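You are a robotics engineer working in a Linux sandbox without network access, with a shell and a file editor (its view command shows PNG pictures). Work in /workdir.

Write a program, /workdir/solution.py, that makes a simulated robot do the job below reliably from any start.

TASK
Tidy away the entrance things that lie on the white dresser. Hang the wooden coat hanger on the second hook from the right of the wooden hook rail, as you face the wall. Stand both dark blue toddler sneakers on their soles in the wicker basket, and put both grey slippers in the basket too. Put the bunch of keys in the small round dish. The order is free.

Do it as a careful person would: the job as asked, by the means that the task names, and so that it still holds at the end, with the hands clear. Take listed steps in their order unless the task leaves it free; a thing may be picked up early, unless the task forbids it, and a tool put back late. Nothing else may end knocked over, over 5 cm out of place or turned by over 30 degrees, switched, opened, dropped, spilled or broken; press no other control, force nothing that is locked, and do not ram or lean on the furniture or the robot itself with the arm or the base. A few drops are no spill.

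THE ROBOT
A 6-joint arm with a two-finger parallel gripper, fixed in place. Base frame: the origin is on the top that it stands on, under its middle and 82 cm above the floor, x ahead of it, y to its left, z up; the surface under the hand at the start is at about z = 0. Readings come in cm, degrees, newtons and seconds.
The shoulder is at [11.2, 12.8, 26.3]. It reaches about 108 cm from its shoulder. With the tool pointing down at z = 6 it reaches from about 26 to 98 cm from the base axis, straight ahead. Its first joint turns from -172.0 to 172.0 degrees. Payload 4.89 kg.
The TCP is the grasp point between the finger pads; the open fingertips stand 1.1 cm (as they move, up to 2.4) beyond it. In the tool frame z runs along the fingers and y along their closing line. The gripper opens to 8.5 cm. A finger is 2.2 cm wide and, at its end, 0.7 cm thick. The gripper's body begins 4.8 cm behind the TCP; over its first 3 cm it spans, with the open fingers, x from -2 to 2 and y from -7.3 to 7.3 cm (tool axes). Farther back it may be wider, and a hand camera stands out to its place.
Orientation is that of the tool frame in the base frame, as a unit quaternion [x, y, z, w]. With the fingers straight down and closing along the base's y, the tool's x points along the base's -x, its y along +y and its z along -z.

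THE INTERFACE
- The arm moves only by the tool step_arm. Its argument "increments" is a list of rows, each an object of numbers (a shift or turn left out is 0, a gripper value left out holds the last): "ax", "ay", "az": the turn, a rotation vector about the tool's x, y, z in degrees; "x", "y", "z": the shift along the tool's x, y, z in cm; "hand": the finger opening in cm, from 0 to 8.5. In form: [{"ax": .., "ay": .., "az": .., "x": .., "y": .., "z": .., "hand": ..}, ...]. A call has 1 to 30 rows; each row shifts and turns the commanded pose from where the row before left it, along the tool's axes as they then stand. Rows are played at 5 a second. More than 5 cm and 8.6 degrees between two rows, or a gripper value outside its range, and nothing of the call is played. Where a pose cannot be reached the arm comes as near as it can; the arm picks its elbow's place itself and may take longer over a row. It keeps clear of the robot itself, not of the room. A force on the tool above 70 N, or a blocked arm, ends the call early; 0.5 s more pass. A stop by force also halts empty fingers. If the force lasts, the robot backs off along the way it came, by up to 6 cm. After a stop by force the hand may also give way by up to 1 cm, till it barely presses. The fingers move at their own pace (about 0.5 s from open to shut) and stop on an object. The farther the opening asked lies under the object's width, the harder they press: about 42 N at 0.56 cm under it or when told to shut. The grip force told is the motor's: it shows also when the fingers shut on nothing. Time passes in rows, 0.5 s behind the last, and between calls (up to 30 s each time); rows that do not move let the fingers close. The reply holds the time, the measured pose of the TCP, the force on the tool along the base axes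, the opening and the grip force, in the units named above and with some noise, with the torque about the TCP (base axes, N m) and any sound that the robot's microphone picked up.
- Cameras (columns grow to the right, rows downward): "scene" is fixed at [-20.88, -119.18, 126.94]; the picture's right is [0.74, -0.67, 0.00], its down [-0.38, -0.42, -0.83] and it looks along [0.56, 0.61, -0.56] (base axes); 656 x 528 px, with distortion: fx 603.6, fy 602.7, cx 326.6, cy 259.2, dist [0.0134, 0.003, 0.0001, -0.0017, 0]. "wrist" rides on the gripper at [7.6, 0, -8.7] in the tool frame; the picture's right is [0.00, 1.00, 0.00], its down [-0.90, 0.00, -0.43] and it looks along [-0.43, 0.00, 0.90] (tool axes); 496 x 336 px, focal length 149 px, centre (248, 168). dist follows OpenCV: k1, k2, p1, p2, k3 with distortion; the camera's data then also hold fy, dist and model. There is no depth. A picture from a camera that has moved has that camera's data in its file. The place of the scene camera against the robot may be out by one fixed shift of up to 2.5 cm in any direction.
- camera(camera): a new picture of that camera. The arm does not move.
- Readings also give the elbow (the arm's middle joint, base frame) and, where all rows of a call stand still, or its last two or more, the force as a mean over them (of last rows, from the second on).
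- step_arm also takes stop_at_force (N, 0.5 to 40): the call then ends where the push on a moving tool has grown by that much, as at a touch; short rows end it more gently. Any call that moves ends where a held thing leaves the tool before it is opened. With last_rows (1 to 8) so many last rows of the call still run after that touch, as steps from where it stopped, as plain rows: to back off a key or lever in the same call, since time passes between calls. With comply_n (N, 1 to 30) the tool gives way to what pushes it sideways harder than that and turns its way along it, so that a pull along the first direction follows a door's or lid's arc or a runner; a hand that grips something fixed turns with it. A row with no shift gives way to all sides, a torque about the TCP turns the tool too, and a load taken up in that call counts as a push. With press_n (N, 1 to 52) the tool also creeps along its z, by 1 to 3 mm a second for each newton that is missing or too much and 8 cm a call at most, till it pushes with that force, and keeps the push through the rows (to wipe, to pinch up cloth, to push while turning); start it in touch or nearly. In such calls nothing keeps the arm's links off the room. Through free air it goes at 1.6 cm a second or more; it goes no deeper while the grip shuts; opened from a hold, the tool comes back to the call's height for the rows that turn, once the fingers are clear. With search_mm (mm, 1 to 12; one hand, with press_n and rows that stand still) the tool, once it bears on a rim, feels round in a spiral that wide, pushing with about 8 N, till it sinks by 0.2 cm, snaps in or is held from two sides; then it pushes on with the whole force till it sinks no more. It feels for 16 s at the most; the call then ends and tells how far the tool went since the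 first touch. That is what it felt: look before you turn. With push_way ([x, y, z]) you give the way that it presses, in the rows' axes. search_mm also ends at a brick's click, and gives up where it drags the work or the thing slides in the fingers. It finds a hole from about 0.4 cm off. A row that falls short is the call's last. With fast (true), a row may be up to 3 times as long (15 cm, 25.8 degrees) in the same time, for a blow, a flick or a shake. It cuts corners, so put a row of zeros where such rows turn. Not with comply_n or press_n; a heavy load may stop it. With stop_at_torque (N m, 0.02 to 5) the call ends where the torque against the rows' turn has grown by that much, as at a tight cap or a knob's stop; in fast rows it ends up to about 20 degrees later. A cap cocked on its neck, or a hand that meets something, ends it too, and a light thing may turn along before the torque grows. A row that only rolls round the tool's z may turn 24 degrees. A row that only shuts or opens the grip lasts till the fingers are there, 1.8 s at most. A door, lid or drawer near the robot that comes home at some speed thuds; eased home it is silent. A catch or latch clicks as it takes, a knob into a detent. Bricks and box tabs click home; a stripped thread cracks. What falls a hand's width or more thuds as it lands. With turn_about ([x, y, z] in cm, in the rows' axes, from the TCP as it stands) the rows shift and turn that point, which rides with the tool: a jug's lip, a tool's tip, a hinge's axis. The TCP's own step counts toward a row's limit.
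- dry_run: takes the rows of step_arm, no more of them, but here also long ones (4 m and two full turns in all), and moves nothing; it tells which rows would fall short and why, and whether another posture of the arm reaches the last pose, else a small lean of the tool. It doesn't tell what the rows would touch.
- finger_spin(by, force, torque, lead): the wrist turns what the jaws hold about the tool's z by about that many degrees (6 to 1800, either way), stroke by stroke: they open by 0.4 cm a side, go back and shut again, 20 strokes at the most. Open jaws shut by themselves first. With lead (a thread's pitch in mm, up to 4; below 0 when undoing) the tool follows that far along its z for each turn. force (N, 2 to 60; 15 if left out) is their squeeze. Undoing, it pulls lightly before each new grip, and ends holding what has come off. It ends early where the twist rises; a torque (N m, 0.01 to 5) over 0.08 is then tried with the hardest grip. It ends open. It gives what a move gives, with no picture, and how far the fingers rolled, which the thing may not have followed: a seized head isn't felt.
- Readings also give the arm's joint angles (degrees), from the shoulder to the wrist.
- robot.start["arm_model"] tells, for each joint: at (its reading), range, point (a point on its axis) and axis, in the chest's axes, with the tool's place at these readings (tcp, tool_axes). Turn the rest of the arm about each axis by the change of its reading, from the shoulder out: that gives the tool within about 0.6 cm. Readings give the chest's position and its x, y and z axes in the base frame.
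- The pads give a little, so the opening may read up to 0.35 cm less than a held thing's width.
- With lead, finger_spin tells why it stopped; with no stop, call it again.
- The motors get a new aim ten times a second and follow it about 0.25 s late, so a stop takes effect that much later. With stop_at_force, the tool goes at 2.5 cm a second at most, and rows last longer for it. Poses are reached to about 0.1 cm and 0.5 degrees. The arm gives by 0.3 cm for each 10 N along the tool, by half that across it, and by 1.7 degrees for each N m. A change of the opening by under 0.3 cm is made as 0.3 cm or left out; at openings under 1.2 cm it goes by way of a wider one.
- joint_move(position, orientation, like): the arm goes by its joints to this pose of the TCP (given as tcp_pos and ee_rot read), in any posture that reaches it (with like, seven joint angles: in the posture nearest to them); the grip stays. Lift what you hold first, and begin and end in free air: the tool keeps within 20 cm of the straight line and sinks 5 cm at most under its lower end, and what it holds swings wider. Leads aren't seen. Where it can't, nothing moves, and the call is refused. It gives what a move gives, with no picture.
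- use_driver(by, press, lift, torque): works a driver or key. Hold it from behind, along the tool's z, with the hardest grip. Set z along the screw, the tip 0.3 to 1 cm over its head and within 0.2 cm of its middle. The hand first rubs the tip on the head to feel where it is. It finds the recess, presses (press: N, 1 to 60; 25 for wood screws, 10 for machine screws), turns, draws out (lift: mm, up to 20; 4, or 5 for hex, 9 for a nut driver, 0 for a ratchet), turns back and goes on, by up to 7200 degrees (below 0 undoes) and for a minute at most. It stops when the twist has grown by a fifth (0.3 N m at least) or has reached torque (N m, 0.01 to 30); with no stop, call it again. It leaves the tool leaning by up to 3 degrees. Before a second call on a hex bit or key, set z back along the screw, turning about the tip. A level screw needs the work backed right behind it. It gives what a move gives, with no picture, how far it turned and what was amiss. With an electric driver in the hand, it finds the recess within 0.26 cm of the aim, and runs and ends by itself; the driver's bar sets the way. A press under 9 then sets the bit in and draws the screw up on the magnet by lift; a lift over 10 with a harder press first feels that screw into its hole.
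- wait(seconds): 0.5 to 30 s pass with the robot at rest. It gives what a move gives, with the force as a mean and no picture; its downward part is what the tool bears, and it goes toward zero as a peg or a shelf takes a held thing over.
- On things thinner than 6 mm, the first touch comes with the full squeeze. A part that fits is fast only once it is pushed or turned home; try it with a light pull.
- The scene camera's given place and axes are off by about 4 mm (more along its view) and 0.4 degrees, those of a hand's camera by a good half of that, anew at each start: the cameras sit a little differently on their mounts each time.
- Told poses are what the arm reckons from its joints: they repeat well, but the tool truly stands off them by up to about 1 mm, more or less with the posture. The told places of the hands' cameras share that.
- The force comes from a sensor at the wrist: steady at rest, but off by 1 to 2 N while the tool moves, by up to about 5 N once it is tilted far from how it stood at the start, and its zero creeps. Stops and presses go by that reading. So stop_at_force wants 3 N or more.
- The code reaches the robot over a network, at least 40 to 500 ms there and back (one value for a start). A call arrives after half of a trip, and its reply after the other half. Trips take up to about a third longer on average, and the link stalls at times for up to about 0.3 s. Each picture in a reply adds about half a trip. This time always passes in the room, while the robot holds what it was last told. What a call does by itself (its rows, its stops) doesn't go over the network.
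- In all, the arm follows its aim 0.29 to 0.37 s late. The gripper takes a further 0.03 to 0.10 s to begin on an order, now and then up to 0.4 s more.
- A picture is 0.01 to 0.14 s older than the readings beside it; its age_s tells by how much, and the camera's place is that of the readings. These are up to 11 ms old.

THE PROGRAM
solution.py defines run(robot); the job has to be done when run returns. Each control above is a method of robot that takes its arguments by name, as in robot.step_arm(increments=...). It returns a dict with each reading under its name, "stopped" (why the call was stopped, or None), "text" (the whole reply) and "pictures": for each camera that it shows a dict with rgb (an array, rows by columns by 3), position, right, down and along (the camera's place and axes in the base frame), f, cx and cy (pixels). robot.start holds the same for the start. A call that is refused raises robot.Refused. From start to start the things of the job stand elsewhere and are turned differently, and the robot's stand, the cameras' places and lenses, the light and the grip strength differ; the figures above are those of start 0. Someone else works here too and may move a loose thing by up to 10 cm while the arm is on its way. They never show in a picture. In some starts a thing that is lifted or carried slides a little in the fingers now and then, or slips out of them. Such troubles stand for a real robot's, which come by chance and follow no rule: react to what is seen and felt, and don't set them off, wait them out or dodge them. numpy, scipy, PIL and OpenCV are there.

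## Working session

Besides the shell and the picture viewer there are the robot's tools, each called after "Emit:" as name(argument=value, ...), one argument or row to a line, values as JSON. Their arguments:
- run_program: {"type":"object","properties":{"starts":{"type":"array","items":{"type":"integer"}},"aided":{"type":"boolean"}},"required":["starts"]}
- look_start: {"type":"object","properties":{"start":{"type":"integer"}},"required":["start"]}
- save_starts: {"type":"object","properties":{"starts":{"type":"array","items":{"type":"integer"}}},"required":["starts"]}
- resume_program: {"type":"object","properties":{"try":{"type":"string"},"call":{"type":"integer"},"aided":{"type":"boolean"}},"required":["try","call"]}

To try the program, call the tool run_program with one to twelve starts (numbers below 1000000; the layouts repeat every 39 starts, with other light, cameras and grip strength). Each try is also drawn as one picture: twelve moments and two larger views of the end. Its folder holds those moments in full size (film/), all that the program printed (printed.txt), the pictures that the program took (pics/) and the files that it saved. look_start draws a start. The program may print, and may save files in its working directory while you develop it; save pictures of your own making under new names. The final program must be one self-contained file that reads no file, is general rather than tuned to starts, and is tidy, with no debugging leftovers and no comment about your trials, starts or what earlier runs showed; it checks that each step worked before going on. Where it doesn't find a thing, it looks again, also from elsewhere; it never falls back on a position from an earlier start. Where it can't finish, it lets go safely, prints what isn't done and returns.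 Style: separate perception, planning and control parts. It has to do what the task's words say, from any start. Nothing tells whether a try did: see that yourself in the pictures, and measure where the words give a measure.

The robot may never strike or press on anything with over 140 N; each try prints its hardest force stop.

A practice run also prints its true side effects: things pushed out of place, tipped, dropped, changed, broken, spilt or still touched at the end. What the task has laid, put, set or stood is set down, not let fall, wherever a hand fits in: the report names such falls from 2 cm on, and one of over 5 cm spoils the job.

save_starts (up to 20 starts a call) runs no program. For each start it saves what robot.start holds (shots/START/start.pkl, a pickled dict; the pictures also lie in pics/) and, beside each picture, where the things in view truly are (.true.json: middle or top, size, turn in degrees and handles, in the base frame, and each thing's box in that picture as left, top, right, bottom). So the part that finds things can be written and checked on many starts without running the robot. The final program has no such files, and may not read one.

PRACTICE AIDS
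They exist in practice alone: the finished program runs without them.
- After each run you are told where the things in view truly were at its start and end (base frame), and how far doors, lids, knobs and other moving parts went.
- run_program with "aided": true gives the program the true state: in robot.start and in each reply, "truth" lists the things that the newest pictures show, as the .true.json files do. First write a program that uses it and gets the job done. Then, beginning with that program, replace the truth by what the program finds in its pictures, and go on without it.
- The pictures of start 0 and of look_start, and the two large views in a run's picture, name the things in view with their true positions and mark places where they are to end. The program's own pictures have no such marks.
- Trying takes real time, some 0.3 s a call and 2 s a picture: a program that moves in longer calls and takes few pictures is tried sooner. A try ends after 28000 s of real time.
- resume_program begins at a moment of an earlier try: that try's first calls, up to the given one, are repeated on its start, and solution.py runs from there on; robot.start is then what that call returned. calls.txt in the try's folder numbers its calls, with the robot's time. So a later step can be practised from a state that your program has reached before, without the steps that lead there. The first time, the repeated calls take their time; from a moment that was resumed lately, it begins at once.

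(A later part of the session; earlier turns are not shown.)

```bash
cd /workdir/dev; wc -l src/*; cat src/00_head.py src/10_geometry.py src/20_things.py
```

```text
   18 src/00_head.py
  211 src/10_geometry.py
  196 src/20_things.py
  460 src/30_perception.py
  153 src/35_scene.py
  480 src/40_planning.py
  117 src/50_control.py
  495 src/60_job.py
 2130 total
"""Tidy the entrance things on the dresser.

The hanger goes on the second hook from the right, the sneakers and slippers
into the basket, the keys into the dish.  The file has these parts: geometry,
the shapes of the things, perception, planning, control, and the job itself.
Lengths are in cm, angles in degrees, places in the robot's base frame.
"""
import itertools
from contextlib import contextmanager, suppress
from dataclasses import dataclass, field, replace
from functools import partial

import cv2
import numpy as np
from scipy import ndimage
from scipy.spatial.distance import cdist
from scipy.spatial.transform import Rotation


# =============================================================================
# Geometry
# =============================================================================

UP = np.array([0.0, 0.0, 1.0])


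def sin(angle):
    return np.sin(np.radians(angle))


def cos(angle):
    return np.cos(np.radians(angle))


def rot_x(angle):
    c, s = cos(angle), sin(angle)
    return np.array([[1, 0, 0], [0, c, -s], [0, s, c]])


def rot_y(angle):
    c, s = cos(angle), sin(angle)
    return np.array([[c, 0, s], [0, 1, 0], [-s, 0, c]])


def rot_z(angle):
    c, s = cos(angle), sin(angle)
    return np.array([[c, -s, 0], [s, c, 0], [0, 0, 1]])


def heading(angle):
    return np.array([cos(angle), sin(angle), 0.0])


def bearing(vector):
    return float(np.degrees(np.arctan2(vector[1], vector[0])))


def wrap(angle):
    return (angle + 180.0) % 360.0 - 180.0


def unit(vector):
    vector = np.asarray(vector, float)
    return vector / (np.linalg.norm(vector, axis=-1, keepdims=True) + 1e-12)


def apart(a, b):
    """The level distance between two points."""
    return float(np.hypot(a[0] - b[0], a[1] - b[1]))


class Pose:
    """A frame: its origin p and its axes, the columns of R."""

    def __init__(self, p=(0, 0, 0), R=None):
        self.p = np.array(p, float)
        self.R = np.eye(3) if R is None else np.array(R, float)

    @staticmethod
    def flat(x, y, yaw, z=0.0):
        return Pose((x, y, z), rot_z(yaw))

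    @property
    def yaw(self):
        return bearing(self.R[:, 0])

    @property
    def tilt(self):
        """How far its z leans from the vertical."""
        return float(np.degrees(np.arccos(np.clip(self.R[2, 2], -1, 1))))

    def __matmul__(self, other):
        return Pose(self.p + self.R @ other.p, self.R @ other.R)

    def inverse(self):
        return Pose(-self.R.T @ self.p, self.R.T)

    def world(self, points):
        return np.asarray(points, float) @ self.R.T + self.p

    def local(self, points):
        return (np.asarray(points, float) - self.p) @ self.R

    def moved(self, shift):
        return Pose(self.p + shift, self.R)

    def back(self, distance):
        """The frame drawn back along its own z."""
        return self.moved(-distance * self.R[:, 2])

    def turn_to(self, other):
        """The rotation vector, in this frame's axes, that leads to the other's."""
        return Rotation.from_matrix(self.R.T @ other.R).as_rotvec(degrees=True)

    def gap(self, other):
        """Distance and angle to another frame."""
        return (float(np.linalg.norm(other.p - self.p)),
                float(np.linalg.norm(self.turn_to(other))))

    def toward(self, other, share):
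        turn = Rotation.from_rotvec(share * self.turn_to(other), degrees=True)
        return Pose(self.p + share * (other.p - self.p), self.R @ turn.as_matrix())

    def line_to(self, other, count=5):
        return [self.toward(other, share) for share in np.linspace(0, 1, count)]


@dataclass
class Box:
    """A box that spans low..high in a frame."""
    frame: Pose
    low: tuple
    high: tuple

    def distance(self, points):
        local = self.frame.local(points)
        out = np.maximum(np.subtract(self.low, local), local - self.high)
        return np.linalg.norm(np.maximum(out, 0), axis=-1) + np.minimum(out.max(-1), 0)

    def floor(self, cell):
        """A table of points over its bottom face."""
        xs, ys = (np.arange(self.low[axis], self.high[axis], cell) for axis in (0, 1))
        return self.frame.world(np.stack(np.meshgrid(xs, ys, self.low[2]), -1)[:, :, 0])


# ---- The arm and the hand ---------------------------------------------------

SHOULDER = np.array([6.0, 0.0, 26.3])     # on the first joint's axis
UPPER_ARM, FOREARM, SIDE_OFFSET, WRIST_LINK, TOOL_LENGTH = 42.5, 39.2, 13.4, 10.0, 24.2
JOINT_RANGE = np.array([[-168, 168], [-45, 108], [11, 160],
                        [-62, 270], [9, 166], [-173.5, 173.5]], float)
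TOOL_DOWN = np.diag([-1.0, 1.0, -1.0])
LENS = np.array([7.6, 0.0, -8.7])         # the wrist camera in the tool frame
FULL_OPENING = 8.5
FINGER_HALF_WIDTH = 1.1


def link_frames(q):
    """Frames of upper arm, forearm, wrist and tool at the joint angles q."""
    swing = rot_z(q[0])
    upper = Pose(SHOULDER, swing @ rot_y(q[1]))
    fore = upper @ Pose((0, 0, UPPER_ARM), rot_y(q[2]))
    wrist = fore @ Pose((0, SIDE_OFFSET, FOREARM), rot_y(-q[3]))
    tool = wrist @ Pose((WRIST_LINK, 0, 0), rot_x(90 - q[4]) @ TOOL_DOWN @ rot_z(q[5]))
    return upper, fore, wrist, tool.back(-TOOL_LENGTH)


def tool_at(q):
    return link_frames(q)[3]


def joints_for(tool, slack=0.0):
    """The joint angles for a tool pose, elbow up, or None where there are none."""
    centre = tool.back(TOOL_LENGTH).p - SHOULDER
    radius = np.hypot(centre[0], centre[1])
    if radius < SIDE_OFFSET + 2:
        return None
    q1 = wrap(bearing(centre) - np.degrees(np.arcsin(SIDE_OFFSET / radius)))
    swing = rot_z(q1)
    along = swing.T @ tool.R[:, 2]
    q5 = np.degrees(np.arccos(np.clip(along[1], -1, 1)))
    pitch = bearing((-along[2], -along[0]))
    x, _, z = swing.T @ centre - WRIST_LINK * rot_y(pitch)[:, 0]
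    bend = (x * x + z * z - UPPER_ARM ** 2 - FOREARM ** 2) / (2 * UPPER_ARM * FOREARM)
    if abs(bend) > 1:
        return None
    q3 = np.degrees(np.arccos(bend))
    q2 = bearing((z, x)) - bearing((UPPER_ARM + FOREARM * bend, FOREARM * sin(q3)))
    q4 = (q2 + q3 - pitch + 76) % 360 - 76
    roll = (swing @ rot_y(pitch) @ rot_x(90 - q5) @ TOOL_DOWN).T @ tool.R
    q = np.array([q1, q2, q3, q4, q5, bearing(roll[:, 0])])
    inside = (q >= JOINT_RANGE[:, 0] - slack) & (q <= JOINT_RANGE[:, 1] + slack)
    return q if inside.all() else None


def joints_along(poses, slack=0.0):
    """The joint angles for poses that follow each other, or None if the arm cannot follow."""
    path = []
    for pose in poses:
        q = joints_for(pose, slack)
        if q is None or (path and np.abs(q - path[-1]).max() > 60):
            return None
        path.append(q)
    return path


def spare_reach(q):
    """How much farther the arm could stretch."""
    return (UPPER_ARM + FOREARM) * (1 - cos(q[2] / 2))


def wrist_gap(q):
    """The room that is left as the wrist folds; it depends on how the hand is rolled."""
    return 0.8 * (146 + 22 * sin(q[5] - 55) ** 2 - q[4])


def fingertip(opening):
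    """How far the fingertips stand beyond the TCP; they swing forward as they shut."""
    return np.sqrt(5.715 ** 2 - (opening / 2 - 0.65) ** 2) - 3.34


def tool_axes(yaw, pitch=0.0, lean=0.0):
    """Axes of a tool that points down with its camera toward yaw.

    Pitch swings the fingers toward the camera's side, which lifts the camera;
    lean swings them to the left of it.
    """
    return rot_z(yaw) @ rot_x(lean) @ rot_y(-pitch) @ np.diag([1.0, -1.0, -1.0])



# =============================================================================
# The things: each in its own frame, with the origin under its middle
# =============================================================================

@dataclass
class Solid:
    """A convex piece of a thing.  With facing, a patch seen from that side only."""
    colour: str
    corners: np.ndarray
    facing: tuple = None
    weight: float = 1.0
    outlined: bool = True                    # whether its edge stands out


@dataclass
class Wire:
    """A thin piece of a thing."""
    colour: str
    points: np.ndarray
    radius: float
    weight: float = 1.0
    outlined = True
    facing = None


@dataclass(eq=False)
class Kind:
    """A kind of thing: its pieces for perception and its bulk for planning."""
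    name: str
    pieces: list                             # later ones cover earlier ones
    balls: np.ndarray = None                 # rows of x, y, z, radius
    rests: tuple = (Pose(),)                 # the ways in which it can lie
    cell: float = 0.8                        # how finely it has to be searched for
    period: float = 360.0                    # the turn after which it looks the same
    convincing: float = 0.45                 # the score from which on a sighting counts
    soft_width: float = 0.0                  # a grip narrower than this squashes it

    @property
    def corners(self):
        return np.vstack([piece.corners for piece in self.pieces
                          if isinstance(piece, Solid) and piece.outlined])

    def squashed(self, axis, opening):
        """Its shape between fingers that close along an axis of its own frame."""
        if opening >= self.soft_width:
            return self
        middle = self.corners.mean(0)
        squash = (1 - opening / self.soft_width) * np.outer(axis, axis)
        return replace(self, pieces=[
            replace(piece, corners=piece.corners - (piece.corners - middle) @ squash)
            for piece in self.pieces])


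def ball_row(start, end, radius, count):
    return np.c_[np.linspace(start, end, count), np.full(count, radius)]


def mirrored(*points):
    """The points and their images on the other side of y = 0."""
    return np.vstack([points, np.multiply(points, (1, -1, 1))])


def block(xs, ys, zs):
    return np.array(list(itertools.product(xs, ys, zs)), float)


def slab(*outline, thickness=1.4):
    return np.array([[x, y, z] for z in (0, thickness) for x, y in outline], float)


def arc(centre, radius, start=0, end=360, count=25):
    return np.array([np.add(centre, radius * heading(a)) for a in np.linspace(start, end, count)])


def rounded(half_x, half_y, radius, z):
    """The outline of a level rectangle with round corners."""
    return np.vstack([arc((x * (half_x - radius), y * (half_y - radius), z), radius, a, a + 90, 5)
                      for x, y, a in ((1, 1, 0), (-1, 1, 90), (-1, -1, 180), (1, -1, 270))])


def shoe_rests(half_width, height):
    """A shoe on its sole, on either side, and upside down."""
    on_side = [Pose((0, 0, half_width), rot_x(96 * way) @ rot_z(5 * way)) @ Pose((0, 0, -height / 2))
               for way in (1, -1)]
    return Pose(), *on_side, Pose((0, 0, height - 1), rot_x(180) @ rot_y(-15))


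SNEAKER = Kind("sneaker", [
    Solid("navy", mirrored((-7.2, 0.5, 0.4), (-6.3, 1.9, 0), (-4.8, 2.1, 0), (-0.5, 2.1, 0),
                           (-7.2, 0.7, 2.9), (-6.0, 1.7, 2.8), (-4.0, 2.0, 3.0), (-0.7, 2.1, 3.4),
                           (-6.6, 0.5, 5.9), (-5.6, 1.3, 5.4), (-2.5, 1.8, 5.4), (-2.3, 0.9, 7.1),
                           (-0.1, 1.3, 5.2))),
    Solid("navy", mirrored((-1.2, 2.0, 0), (1.5, 2.7, 0), (3.2, 3.2, 0), (5.3, 2.9, 0.2),
                           (6.5, 2.0, 0.2), (7.3, 0.8, 0.4), (7.2, 0.8, 2.1), (6.5, 1.5, 2.5),
                           (4.5, 2.3, 2.5), (2.8, 2.8, 2.2), (4.6, 0.9, 3.3), (2.0, 1.2, 3.8),
                           (-0.8, 2.0, 3.5), (-1.2, 1.1, 5.7))),
    Solid("any", mirrored((-6.6, 0.5, 5.9), (-5.6, 1.3, 5.4), (-2.6, 1.5, 5.4), (-2.3, 0.9, 7.1),
                          (-0.8, 0.9, 5.7)), facing=(0, 0, 1), weight=0)],
    np.vstack([ball_row((-5.2, 0, 2.2), (-1.5, 0, 2.2), 2.2, 3),
               ball_row((-5.0, 0, 4.1), (-1.5, 0, 5.0), 2.0, 3),
               [[1.0, 0, 2.7, 2.7], [3.2, 1.3, 1.9, 1.9], [3.2, -1.3, 1.9, 1.9], [5.6, 0, 1.8, 1.8]]]),
    shoe_rests(2.6, 7.2))

SLIPPER = Kind("slipper", [
    Solid("grey", mirrored((-7.5, 0.7, 0.4), (-6.7, 1.6, 0), (-5.3, 2.1, 0), (-1.1, 1.9, 0),
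                           (-7.0, 0.6, 3.4), (-6.5, 1.6, 3.2), (-4.5, 2.1, 3.0), (-1.5, 1.9, 3.5),
                           (-0.3, 0.7, 4.3))),
    Solid("grey", mirrored((-1.0, 1.8, 0), (1.7, 2.6, 0), (3.8, 2.8, 0), (5.8, 2.4, 0.3),
                           (7.1, 1.6, 0.4), (7.7, 0.5, 0.4), (7.4, 0.6, 1.7), (6.4, 1.7, 2.1),
                           (3.9, 2.5, 2.1), (3.6, 0.8, 2.9), (-0.9, 1.8, 3.6), (-0.3, 0.8, 4.4))),
    Solid("dark", mirrored((-6.6, 0.6, 3.3), (-6.2, 1.2, 3.2), (-4.4, 1.6, 2.9), (-2.0, 1.45, 3.1),
                           (-1.0, 0.9, 4.1), (-0.1, 0.3, 4.4)), facing=(0, 0, 1), weight=2),
    Solid("dark", mirrored((-7.4, 0.6, 0), (-6.7, 1.6, 0), (1.7, 2.5, 0), (3.8, 2.7, 0),
                           (5.8, 2.3, 0), (7.5, 0.6, 0.2)), facing=(0, 0, -1))],
    np.vstack([ball_row((-5.6, 0, 2.0), (0.5, 0, 2.3), 2.05, 4),
               [[3.2, 1.2, 1.6, 1.6], [3.2, -1.2, 1.6, 1.6], [6.0, 0, 1.5, 1.5]]]),
    shoe_rests(2.3, 4.4), soft_width=4.3)

KEY_RING, KEY_RING_RADIUS = np.array([-2.2, 0.0, 0.0]), 1.3
KEY_LENGTH, KEY_FAN, KEYS_HEIGHT = 5.7, (-30, 0, 30), 0.7


def key_bunch(heads):
    """Three keys that fan out from a ring: (colour, angle) of each head, the lowest first."""
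    blades = [Wire("metal" if angle else "brass",
                   KEY_RING + np.outer((3.0, KEY_LENGTH), heading(angle)) + 0.35 * UP, 0.38)
              for angle in KEY_FAN]
    heads = [Solid(colour, Pose(KEY_RING, rot_z(angle)).world(
        rounded(1.15, 1.12, 0.4, 0.25 + 0.2 * level) + (1.75, 0, 0)), weight=float(colour != "any"))
        for level, (colour, angle) in enumerate(heads)]
    ring = Wire("metal", arc(KEY_RING + 0.3 * UP, KEY_RING_RADIUS, 80, 280, 9), 0.1, weight=0.4)
    around = Solid("white", arc((0, 0, 0), 6), weight=0.8, outlined=False)
    balls = np.array([[-2.4, 0, 0.4, 1.1], [-0.7, 1.1, 0.4, 1.2], [-0.7, -1.1, 0.4, 1.2],
                      [2.2, 2.5, 0.4, 0.7], [2.2, -2.5, 0.4, 0.7], [2.9, 0, 0.4, 0.7]])
    return Kind("keys", [around, ring, *blades, *heads], balls, cell=0.4, convincing=0.38)


KEYS = key_bunch([("blue", -30), ("any", 0), ("dark", 30)])
KEYS_OVERTURNED = key_bunch([("dark", -30), ("any", 0), ("blue", 30)])

DISH_RADIUS, DISH_HEIGHT = 5.5, 2.4
DISH_FLOOR_RADIUS, DISH_FLOOR = 3.0, 0.8
DISH = Kind("dish", [
    Solid("smooth", arc((0, 0, DISH_HEIGHT), DISH_RADIUS - 0.5), weight=0.4, outlined=False),
    Wire("line", arc((0, 0, DISH_HEIGHT), DISH_RADIUS, count=37), 0.4)],
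    np.vstack([np.c_[arc((0, 0, 1.9), DISH_RADIUS - 0.5, count=31), np.full(31, 0.6)],
               [0, 0, -3, 4]]), cell=0.5, period=1.0)

HANGER_LOOP, HANGER_LOOP_RADIUS = np.array([0.0, 8.7, 0.7]), 2.7      # its wire hook
HANGER_SLOPE, HANGER_THICKNESS = 31.5, 1.4
HANGER_OVERTURNED = Pose((0, 0, HANGER_THICKNESS), rot_y(180))
HANGER_ARM = slab((2.6, 2.6), (4.6, 1.5), (17.9, -7.3), (16.6, -9.7), (2.6, -1.85))
HANGER = Kind("hanger", [
    Wire("line", np.vstack([[0, 3.2, 0.7], [0, 5.0, 0.7],
                             arc(HANGER_LOOP, HANGER_LOOP_RADIUS, -55, 195, 12)]), 0.25),
    Wire("wood", np.array([[-16.1, -11.05, 0.7], [16.1, -11.05, 0.7]]), 0.48, weight=0.6),
    Solid("wood", HANGER_ARM), Solid("wood", HANGER_ARM * (-1, 1, 1)),
    Solid("wood", slab((0, 3.1), (3, 2.4), (3, -1.85), (-3, -1.85), (-3, 2.4)))],
    np.vstack([ball_row((-16.8, -8.3, 0.7), (-2, 0.8, 0.7), 1.5, 7),
               ball_row((16.8, -8.3, 0.7), (2, 0.8, 0.7), 1.5, 7),
               ball_row((-15.5, -11.1, 0.7), (15.5, -11.1, 0.7), 0.7, 11),
               np.c_[arc(HANGER_LOOP, HANGER_LOOP_RADIUS, -45, 180, 6), np.full(6, 0.4)]]),
    (Pose(), HANGER_OVERTURNED), convincing=0.35)

BASKET_FLOOR, BASKET_HEIGHT, BASKET_FLARE = 0.8, 13.0, 5.0
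BASKET_INSIDE = np.array([15.1, 9.6])        # half the size of its floor
BASKET_OUTSIDE = np.array([18.0, 12.0])      # half the size over its rim
BASKET = Kind("basket", [Solid("wicker", np.vstack([
    rounded(*BASKET_OUTSIDE - 1.8, 2.5, 0), rounded(*BASKET_OUTSIDE, 3.5, BASKET_HEIGHT - 0.6)]))],
    ball_row((-7, 0, 6), (7, 0, 6), 11, 3), cell=1.5, period=180.0, convincing=0.55)

CLUTTER_HEIGHT = 8.0                         # nothing else on the dresser is higher

# The rail's frame lies on the wall, under the rail's middle at the height of the
# dresser's top: x runs to the right and y into the wall.
HOOK_PLACES = 13.93 * np.arange(-2, 3)
HOOK_PRONG = np.array([[0, -8.45, 69.85], [0, -5.7, 66.7], [0, -4.7, 66.05], [0, -3.95, 65.85],
                       [0, -2.1, 66.2]])
HOOK_BELOW = np.array([[0, -6.05, 63.7], [0, -6.0, 62.5], [0, -5.2, 61.5], [0, -4.2, 61.3],
                       [0, -3.4, 61.65], [0, -2.1, 62.7]])
RAIL = Kind("rail", [
    Solid("wood", block((-34.3, 34.3), (-2.2, -0.5), (60.3, 69.75))),
    *[Solid("black", block((x - 0.8, x + 0.8), (-2.2,), (62.15, 66.7))) for x in HOOK_PLACES],
    *[Wire("black", wire + (x, 0, 0), 0.38) for x in HOOK_PLACES
      for wire in (HOOK_PRONG, HOOK_BELOW)]],
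    ball_row((-30, -3, 65), (30, -3, 65), 5, 9), convincing=0.38)
RAIL_FROM_BASKET = Pose((-6.9, 19.9, 0))     # where to begin looking for it
HANGING = 0.0, -4.2, 63.7, 0.0               # the hanger at rest, as hanger_at takes it


def hanger_at(hook, overturned, x, y, z, swing, skew=0.0):
    """The hanger with its loop's middle at x, y, z of a hook, and its foot swung from the wall."""
    axes = rot_z(skew) @ rot_x(90 - swing) @ rot_y(180 * overturned)
    return hook @ Pose(np.array([-x if overturned else x, y, z]) - axes @ HANGER_LOOP, axes)
```

```bash
cd /workdir/dev; cat src/50_control.py src/60_job.py
```

```text
# =============================================================================
# Control: moving the arm and the fingers
# =============================================================================

class Trouble(Exception):
    """A step could not be done as planned."""


class OutOfReach(Trouble):
    """The arm could not get to a pose."""


class Arm:
    """The robot's controls in terms of tool poses."""

    MAX_ROWS = 30
    WARY_FORCE = 20                          # after a bump, it feels its way with this force

    def __init__(self, robot):
        self.robot = robot
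        self._read(robot.start)
        self.aim = self.pose                 # the commanded pose
        self.bumps = 0

    def _read(self, reply):
        self.pose = Pose(reply["tcp_pos"], Rotation.from_quat(reply["ee_rot"]).as_matrix())
        self.joints = np.delete(np.array(reply["joint angles"], float), 2)
        self.opening = float(reply["gripper_width"])
        self.squeeze = float(reply["gripper_force"])
        self.force = np.array(reply["contact_force"], float)
        self.stopped = reply["stopped"] or ""

    def _play(self, poses, opening=None, touch=None):
        """One call through the poses.  True if it ran to its end."""
        rows = []
        for before, after in zip([self.aim, *poses], poses):
            steps = [*before.local(after.p), *before.turn_to(after)]
            rows.append(dict(zip(("x", "y", "z", "ax", "ay", "az"), map(float, steps))))
            if opening is not None:
                rows[-1]["hand"] = float(np.clip(opening, 0, FULL_OPENING))
        options = {"stop_at_force": touch or self.WARY_FORCE} if touch or self.bumps else {}
        try:
            self._read(self.robot.step_arm(increments=rows, **options))
        except self.robot.Refused as refusal:
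            raise Trouble(f"a move was refused ({refusal})") from None
        distance, angle = self.pose.gap(poses[-1])
        arrived = not self.stopped and distance < 1.0 and angle < 3.0
        self.aim = poses[-1] if arrived else self.pose
        if "blocked" in self.stopped or ("limit" if touch else "force") in self.stopped:
            self.bumps += 1
            raise Trouble("the arm bumped into something")
        return arrived

    def _follow(self, path, step, opening=None, touch=None):
        """Follow closely spaced poses, starting and ending gently."""
        gaps = np.array([a.gap(b) for a, b in zip(path, path[1:])])
        marks = np.r_[0, np.cumsum((gaps / (step, min(8.0, 2.5 * step))).max(1) + 1e-9)]
        calls = int(np.ceil(marks[-1] / (self.MAX_ROWS - 3)))
        length = marks[-1] / calls
        count = int(np.ceil(length + 2)) if length > 1 else 1
        pace = np.minimum(1, np.minimum(np.arange(1, count + 1), np.arange(count, 0, -1)) / 3)
        for call in range(calls):
            at = np.interp(length * (call + np.cumsum(pace) / pace.sum()), marks, range(len(path)))
            index = np.minimum(at.astype(int), len(path) - 2)
            poses = [path[i].toward(path[i + 1], a - i) for i, a in zip(index, at)]
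            if not self._play(poses, opening, touch):
                return False
        return True

    def straight(self, goal, step=2.0, touch=None, opening=None):
        """Move in a straight line; with touch, stop at that force.  True on arrival."""
        if joints_along(self.aim.line_to(goal, 9), slack=3) is None:
            raise OutOfReach("a straight move leads out of reach")
        return self._follow([self.aim, goal], step, opening, touch)

    def through(self, poses, step=2.0):
        """Move through closely spaced poses.  True on arrival."""
        return self._follow([self.aim, *poses], step)

    def along(self, route, goal, step=4.0, opening=None):
        """Move through a route of joint angles to the goal.  True on arrival."""
        path = [self.aim]
        for a, b in zip(route, route[1:]):
            path += map(tool_at, np.linspace(a, b, 2 + int(np.abs(b - a).max() / 2))[1:])
        path[-1] = goal
        return self._follow(path, step, opening)

    def fingers(self, opening):
        return self._play([self.aim] * 2, opening)

    def release(self, opening):
        """Open the fingers; if one is underneath, it stays where it is."""
        across = self.aim.R[:, 1] * np.sign(self.aim.R[2, 1])
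        if across[2] > sin(40):
            self._play([self.aim.moved(across * (opening - self.opening) / 2)] * 2, opening)
        if not self.fingers(opening):
            self.fingers(opening)

    def pinch_flat(self, tool):
        """Shut on something thin, with the fingertips gliding over the dresser."""
        self.straight(tool.moved(-UP), step=0.5, touch=4)
        tips, opening = self.pose.back(-fingertip(self.opening)).moved(0.02 * UP), self.opening
        while opening > 4.5 and self.squeeze < 6:
            opening -= 0.45
            self._play([tips.back(fingertip(opening))] * 2, opening)
        self.fingers(self.opening - 0.6)

    def holds(self):
        return self.opening > 0.8 and self.squeeze > 4

    def rest(self, seconds):
        self._read(self.robot.wait(seconds=seconds))

    def picture(self):
        return self.robot.camera(camera="wrist")["pictures"]["wrist"]



# =============================================================================
# The job: look, plan, act and check, step by step
# =============================================================================

ROUNDS, TRIES = 4, 3                         # rounds over all things, tries for each in a round
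BUMPS = 4                                    # in all


class Unsafe(Exception):
    """It would not be safe to go on."""


@dataclass
class Load:
    """What the hand holds: its pose in the tool frame, and where the tool took it."""
    thing: Thing
    hold: Pose
    grasp: Grasp
    free_opening: float

    @property
    def kind(self):
        return self.thing.sighting.kind

    @property
    def balls(self):
        return placed(self.kind.balls, self.hold)


class Tidier:
    """Does the job with an arm, in a scene."""

    def __init__(self, robot):
        self.arm, self.scene = Arm(robot), Scene()
        self.load = None
        self.way_out = []                    # the poses that lead the hand back into free air

    # ---- Moving ---------------------------------------------------------------

    def check_load(self):
        if self.load and not self.arm.holds():
            thing, self.load = self.load.thing, None
            thing.expect_at(Pose((*self.arm.pose.p[:2], 0), thing.pose.R))
            thing.handled = True
            raise Trouble(f"the {thing.name} slipped out of the fingers")

    def move(self, goal, **how):
        """Go to a pose in a straight line.  True on arrival."""
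        arrived = self.arm.straight(goal, **how)
        self.check_load()
        return arrived

    def withdraw(self):
        """Take the way out, also past a stop as the fingers come off something."""
        while self.way_out:
            with suppress(OutOfReach):
                if not self.move(self.way_out[0]):
                    self.move(self.way_out[0])
            del self.way_out[0]

    def travel(self, goal, opening=None):
        """Go to a pose by a route through free air."""
        arm = self.arm
        self.withdraw()
        for _ in range(3):
            target = joints_for(goal, slack=3)
            route = None if target is None else plan_route(
                arm.joints, target, travel_obstacles(self.scene), max(arm.opening, opening or 0),
                self.load and self.load.balls)
            if route is None:
                raise OutOfReach("no clear route")
            arrived = arm.along(route, goal, opening=opening)
            self.check_load()
            if arrived:
                return
        raise OutOfReach("the arm did not arrive")

    # ---- Looking --------------------------------------------------------------

    def view(self, picture=None, past_load=False):
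        arm = self.arm
        balls = robot_balls(arm.joints, arm.pose, arm.opening)
        if past_load and self.load:
            balls = np.vstack([balls, placed(self.load.balls, arm.pose)])
        return View(picture or arm.picture(), balls)

    def look(self, target, toward, distance, wide=False):
        """A view of a target from about that distance, and direction in the wall's frame."""
        axes = self.scene.wall.R
        for further in (0, 6, 14):
            pose = plan_look(np.asarray(target, float), axes @ toward, distance + further,
                             travel_obstacles(self.scene), self.arm.joints,
                             axes[:, 0] if wide else None)
            with suppress(OutOfReach):
                if pose is not None:
                    self.travel(pose, None if self.load else FULL_OPENING)
                    break
        return self.view(past_load=True)

    def look_into_basket(self):
        views = [self.look(self.scene.basket.pose.p, -UP, 44 if self.load else 35, wide=True)]
        self.scene.follow_basket(views)
        return views

    def find_basket(self):
        """Look about from the start pose, which is high above everything."""
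        home, views = self.arm.joints, [self.view(self.arm.robot.start["pictures"]["wrist"])]
        for swing in (0, 50, -50, 100, -100):
            for roll in (-70, 70):
                with suppress(OutOfReach):
                    self.travel(tool_at(np.clip(home + (swing, 0, 0, 0, 0, roll), *JOINT_RANGE.T)))
                    views.append(self.view())
            for basket in search(BASKET, views, around(SHOULDER, 110)):
                if basket.convincing():
                    if basket.pose.local(SHOULDER)[1] > 0:
                        basket.pose = basket.pose @ Pose(R=rot_z(180))
                    self.scene.basket.sighting = basket
                    return
        raise Trouble("the basket was not found")

    def find_wall(self):
        """Find the rail on the wall behind the basket, and measure the hook from close by."""
        scene = self.scene
        scene.wall = scene.basket.pose @ RAIL_FROM_BASKET
        for along in (0, -25, 25):
            views = [self.look(scene.wall.world((along, -2, 65)), (0, 1, -0.25), 38, wide=True)]
            rail = find_rail(views, scene.wall @ Pose((along, 0, 0)))
            if rail.convincing():
                break
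        else:
            raise Trouble("the hook rail was not found")
        scene.wall = rail.pose
        self.measure_hook(views, (-0.5 * np.sign(scene.hook.local(SHOULDER)[0]),))

    def measure_hook(self, views, slants):
        scene = self.scene
        views = views + [self.look(scene.hook.world((0, -4, 65)), (slant, 1, -0.1), 26, wide=True)
                         for slant in slants]
        scene.wall = measure_wall(views, scene.wall)

    def survey(self, shift=0.0):
        """Look all over the dresser."""
        spots = (-10, -58), (18, -60), (46, -58), (46, -28), (18, -28), (-10, -30)
        self.scene.take_stock([self.look(self.scene.wall.world((x + shift, y, 0)), -UP, 42, wide=True)
                               for x, y in spots])

    def find(self, thing):
        """Look for a thing: where it was, also from the sides, and then everywhere."""
        if thing.sighting:
            views = []
            for toward in (-UP, (0.4, 0.2, -1), (-0.4, 0.2, -1)):
                views.append(self.look((*thing.pose.p[:2], 0), toward, 32))
                if self.scene.follow(thing, views, reach=26):
                    return
            if not thing.handled:
                self.scene.mirages.append(thing.sighting)
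        thing.sighting = None
        for shift in (-8, 8):
            self.survey(shift)
            if thing.sighting:
                return
        raise Trouble(f"the {thing.name} was not found")

    def see_load(self, view):
        """Measure how the load sits in the fingers."""
        load, tool = self.load, self.arm.pose
        kind = load.kind.squashed(load.hold.R[1], self.arm.opening)
        seen = refine_held(kind, view, tool, load.hold)
        if seen.convincing(0.8):
            load.hold = tool.inverse() @ seen.pose

    # ---- Picking up and letting go ----------------------------------------------

    def reach_for(self, thing, plan):
        """Bring the fingers close to a thing, following it if it is moved.  Gives the grasp."""
        for _ in range(5):
            planned_at, grasp = thing.pose, plan(thing.sighting, near_obstacles(self.scene, thing))
            if grasp is None:
                raise Trouble(f"no way to take the {thing.name}")
            self.travel(grasp.hover, grasp.opening)
            found = self.scene.follow(thing, [self.view()])
            if found and np.less(planned_at.gap(thing.pose), (1.0, 8)).all():
                self.way_out = [grasp.hover]
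                self.move(grasp.carried(thing.pose @ planned_at.inverse()).near)
                if self.scene.confirm(thing, self.view()):
                    self.way_out = [self.arm.aim, grasp.hover]
                    return grasp.carried(thing.pose @ planned_at.inverse())
                self.withdraw()
                found = self.scene.follow(thing, [self.view()])
            if not found:
                self.find(thing)
        raise Trouble(f"the {thing.name} did not stay in place")

    def pick(self, thing, plan):
        """Take a thing between the fingers and lift it."""
        grasp = self.reach_for(thing, plan)
        self.move(grasp.tool, step=1.0, touch=5)
        if self.arm.pose.gap(grasp.tool)[0] > 0.7 or not self.scene.confirm(thing, self.view()):
            raise Trouble(f"the fingers did not get round the {thing.name}")
        self.arm.fingers(1.0)
        self.lift(thing, grasp, max(self.arm.opening + 1.1, 5.4), BASKET_HEIGHT + 2.5)
        self.see_load(self.view())

    def lift(self, thing, grasp, free_opening, height):
        tool = self.arm.pose
        if not self.arm.holds():
            self.arm.fingers(grasp.opening)
            raise Trouble(f"the fingers missed the {thing.name}")
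        hold = tool.inverse() @ thing.pose
        if thing in self.scene.shoes and thing.pose.tilt < 20:
            hold.p[1] -= hold.world(3 * UP)[1]                   # the fingers have centred it
        self.load = Load(thing, hold, grasp, min(free_opening, FULL_OPENING))
        rise = tool.moved((height - thing.sighting.floor) * UP)
        obstacles = near_obstacles(self.scene, thing)
        if obstacles.clearance_along(rise.line_to(tool), self.arm.opening) > -0.3:
            self.way_out = [rise]
        else:
            self.way_out = [tool.moved(UP), grasp.near.moved(UP), grasp.hover]
        self.withdraw()
        thing.expect_at(self.arm.pose @ hold)

    def set_down(self, drop, below, firmly):
        """Lower the load till it touches, let go and draw the hand back.

        If it touches early, it is pushed on firmly, which levels it if it hangs askew.
        """
        def short():
            return self.arm.pose.p[2] - drop.tool.p[2]

        self.way_out = [drop.hover]
        self.move(drop.tool.moved(-below * UP), step=0.6, touch=6)
        if 1.0 < short() < 6:
            self.move(drop.tool, step=0.5, touch=firmly)
        if short() > 3.0:
            raise Trouble(f"something is in the way of the {self.load.thing.name}")
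        load = self.load
        self.let_go()
        if load.kind.soft_width:
            self.shake_off(load)
        self.withdraw()

    def shake_off(self, load, rise=4.5):
        """A soft thing may cling to a pad; a new grip that opens slowly frees it."""
        low = self.arm.aim
        if len(self.way_out) > 1:                                # the hand leaves sideways
            return
        for _ in range(3):
            self.move(low.moved(rise * UP))
            if not came_along(load.thing.sighting, self.view(), rise):
                return
            self.move(low.moved(-0.5 * UP), step=0.6, touch=6)
            for opening in (1.0, 3.2, 3.6, 4.0, 4.4, load.free_opening):
                self.arm.fingers(opening)

    def let_go(self):
        load, self.load = self.load, None
        load.thing.expect_at(self.arm.pose @ load.hold)
        load.thing.handled = True
        self.arm.release(load.free_opening)
        if abs(self.arm.pose.R[2, 1]) > sin(40):                 # a finger is under the thing
            self.way_out.insert(0, self.arm.pose.back(6))

    def put_back(self):
        """Lay the load down where it was taken."""
        grasp = self.load.grasp
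        self.travel(grasp.hover.moved(2 * UP))
        self.way_out = [grasp.near, grasp.hover]
        self.move(grasp.near, touch=7)
        if not self.arm.stopped:
            self.move(grasp.tool.moved(-0.3 * UP), step=0.6, touch=6)
        self.let_go()

    def put_down(self):
        """Lay the load down right under the hand."""
        self.way_out = [self.arm.aim]
        self.move(Pose((*self.arm.aim.p[:2], 2), self.arm.aim.R), touch=7)
        self.let_go()

    # ---- The shoes ----------------------------------------------------------------

    def stow_shoe(self, shoe):
        scene = self.scene
        self.pick(shoe, plan_shoe_grasp)

        def plan():
            return plan_shoe_in_basket(self.load, self.arm.pose, scene.basket.pose,
                                       near_obstacles(scene, shoe))

        drop = plan()
        for turn in range(4):
            if drop is None:
                break
            self.travel(drop.hover)
            picture = self.arm.picture()
            self.see_load(self.view(picture))
            if turn == 0 and not scene.confirm_basket(self.view(picture, past_load=True)):
                self.look_into_basket()
            drop = plan()
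            if drop and np.less(drop.hover.gap(self.arm.pose), (2.5, 15)).all():
                self.move(drop.hover)
                self.set_down(drop, below=1.8, firmly=10)
                return
        self.stand_aside()

    def stand_aside(self):
        """Stand the held shoe on a free part of the dresser, to take it anew."""
        thing = self.load.thing
        drop = plan_shoe_aside(self.load, self.arm.pose, self.scene.wall,
                               near_obstacles(self.scene, thing))
        if drop is None:
            raise Trouble(f"no place for the {thing.name}")
        self.travel(drop.hover)
        self.set_down(drop, below=1.8, firmly=10)

    def check_shoe(self, shoe):
        scene, views = self.scene, self.look_into_basket()
        if not (shoe.sighting and scene.in_basket(shoe.sighting)
                and scene.follow(shoe, views, reach=8) and scene.is_stowed(shoe)):
            for other in scene.shoes:        # they may have been pushed about
                if other is not shoe and other.sighting and scene.in_basket(other.sighting):
                    scene.follow(other, views, reach=8)
            self.find(shoe)
        return scene.is_stowed(shoe)

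    # ---- The hanger -----------------------------------------------------------------

    def hang_hanger(self, hanger):
        if hanger.handled:                   # a try has failed, so make sure of the hook
            self.measure_hook([], (-0.6, 0, 0.6))
        hook, at_wall = self.scene.hook, Obstacles(wall_boxes(self.scene.wall, with_fittings=False))
        self.pick(hanger, partial(plan_hanger_grasp, hook=hook, at_wall=at_wall))
        self.load.free_opening = HANGER_OPENING

        def plan():
            found = plan_threading(hook, self.load.hold, at_wall)
            if found is None:
                raise Trouble("the hanger sits too crookedly in the fingers")
            return found

        for stage in (0, 1):
            self.travel(plan()[stage])
            self.see_load(self.view())
        path = plan()[1:]
        for index, pose in enumerate(path):
            how = {"step": 1.0} if index < 2 else {"step": 0.4, "touch": 4}
            if not self.move(pose, **how):
                break
            self.way_out.insert(0, pose)
        if self.arm.pose.gap(path[-1])[0] > 1.6:
            raise Trouble("the hanger's loop met the hook too early")
        self.way_out = [self.arm.pose.back(4), self.arm.pose.back(12)]
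        self.let_go()
        self.withdraw()

    def check_hanger(self, hanger):
        hook = self.scene.hook
        for slant in (0, 0.5, -0.5) if hanger.handled else ():
            view = self.look(hook.world((0, -4, 58)), (slant, 1, -0.15), 30, wide=True)
            hanging = find_hanging([view], hook)
            if hanging:
                hanger.sighting = hanging
                return True
        self.find(hanger)
        return False

    # ---- The keys -------------------------------------------------------------------

    def put_keys_in_dish(self, keys):
        dish = self.scene.dish
        self.find(dish)
        self.pick_keys(keys)
        self.carry_keys(stop_short=9)
        self.scene.follow(dish, [self.view(past_load=True)])
        self.set_down(self.carry_keys(), below=0, firmly=4)

    def carry_keys(self, stop_short=0.0):
        """Carry the keys toward the dish.  Gives their drop."""
        scene, load = self.scene, self.load
        obstacles = near_obstacles(scene, scene.keys, scene.dish)
        drop = plan_keys_drop(scene.dish.pose, load, self.arm.aim, obstacles)
        if drop is None:
            raise Trouble("no way to the dish")
        path = plan_keys_carry(load, self.arm.aim, drop, obstacles)
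        if path is None:
            self.way_out = [Pose((*self.arm.aim.p[:2], drop.hover.p[2]), self.arm.aim.R)]
            self.travel(drop.hover)
        else:
            ahead = [pose for pose in path[1:] if apart(pose.p, drop.tool.p) >= stop_short]
            self.arm.through([path[0], *ahead])
            self.check_load()
        return drop

    def pick_keys(self, keys):
        """Draw the keys into reach if need be, pinch them and lift them."""
        for _ in range(5):
            grasp = self.reach_for(keys, partial(plan_keys_grasp, wall=self.scene.wall))
            self.move(grasp.tool.moved(1.5 * UP), step=1.0, touch=5)
            if not self.scene.confirm(keys, self.view()):
                self.find(keys)
            elif grasp.slide is not None:
                self.slide_keys(keys, grasp)
            else:
                self.arm.pinch_flat(grasp.tool)
                self.lift(keys, grasp, self.arm.opening + 0.9, DISH_HEIGHT)
                return
        raise Trouble("the keys could not be brought into reach")

    def slide_keys(self, keys, grasp):
        self.move(grasp.tool.moved(-0.8 * UP), step=0.5, touch=4)
        pressed = self.arm.pose.moved(-0.25 * UP)
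        self.move(pressed)
        self.move(pressed.moved(grasp.slide), step=1.0)
        self.way_out = [self.arm.pose.moved(2 * UP), grasp.hover.moved(grasp.slide)]
        self.withdraw()
        keys.expect_at(keys.pose.moved(grasp.slide))
        if not self.scene.follow(keys, [self.view()], reach=np.linalg.norm(grasp.slide) + 6):
            self.find(keys)

    def check_keys(self, keys):
        scene = self.scene
        if keys.handled and scene.dish.sighting:
            for toward in (-UP, (-0.4, 0.2, -1)):
                views = [self.look(scene.dish.pose.p, toward, 20)]
                scene.follow(scene.dish, views)
                if scene.keys_are_in_dish(views):
                    return True
        self.find(keys)
        return False

    # ---- The whole ------------------------------------------------------------------

    @contextmanager
    def recovering(self):
        """After trouble, go on with the hand empty and in free air."""
        try:
            yield
        except Trouble as trouble:
            print(f"Trouble: {trouble}.")
            self.recover()

    def recover(self):
        for unload in (self.put_back, self.put_back, self.put_down):
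            with suppress(Trouble):
                self.check_load()
                if self.load:
                    unload()
        with suppress(Trouble):
            self.withdraw()
        if self.load or self.arm.bumps >= BUMPS:
            raise Unsafe
        self.arm.rest(1.0)

    def work_on(self, thing, step, check):
        """Do a step and check it, a few times if need be, as long as the thing is found."""
        for _ in range(TRIES):
            if thing.sighting:
                with self.recovering():
                    step(thing)
            self.inspect(thing, check)
            if thing.done or thing.sighting is None:
                return

    def inspect(self, thing, check):
        thing.done = False
        with self.recovering():
            thing.done = check(thing)

    def tidy(self):
        scene = self.scene
        chores = [*[(shoe, self.stow_shoe, self.check_shoe) for shoe in scene.shoes],
                  (scene.hanger, self.hang_hanger, self.check_hanger),
                  (scene.keys, self.put_keys_in_dish, self.check_keys)]
        self.find_basket()
        self.find_wall()
        self.survey()
        for _ in range(ROUNDS):
            scene.mirages.clear()
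            for thing, step, check in chores:
                if not thing.done:
                    self.work_on(thing, step, check)
            for thing, _, check in reversed(chores):
                self.inspect(thing, check)
            if all(thing.done for thing, _, _ in chores):
                return


def run(robot):
    tidier = Tidier(robot)
    with suppress(Unsafe), tidier.recovering():
        tidier.tidy()
    scene = tidier.scene
    left = [thing.name for thing in scene.loose if not thing.done and thing is not scene.dish]
    print("Not done: " + ", ".join(left) + "." if left else "Everything is tidied away.")
```

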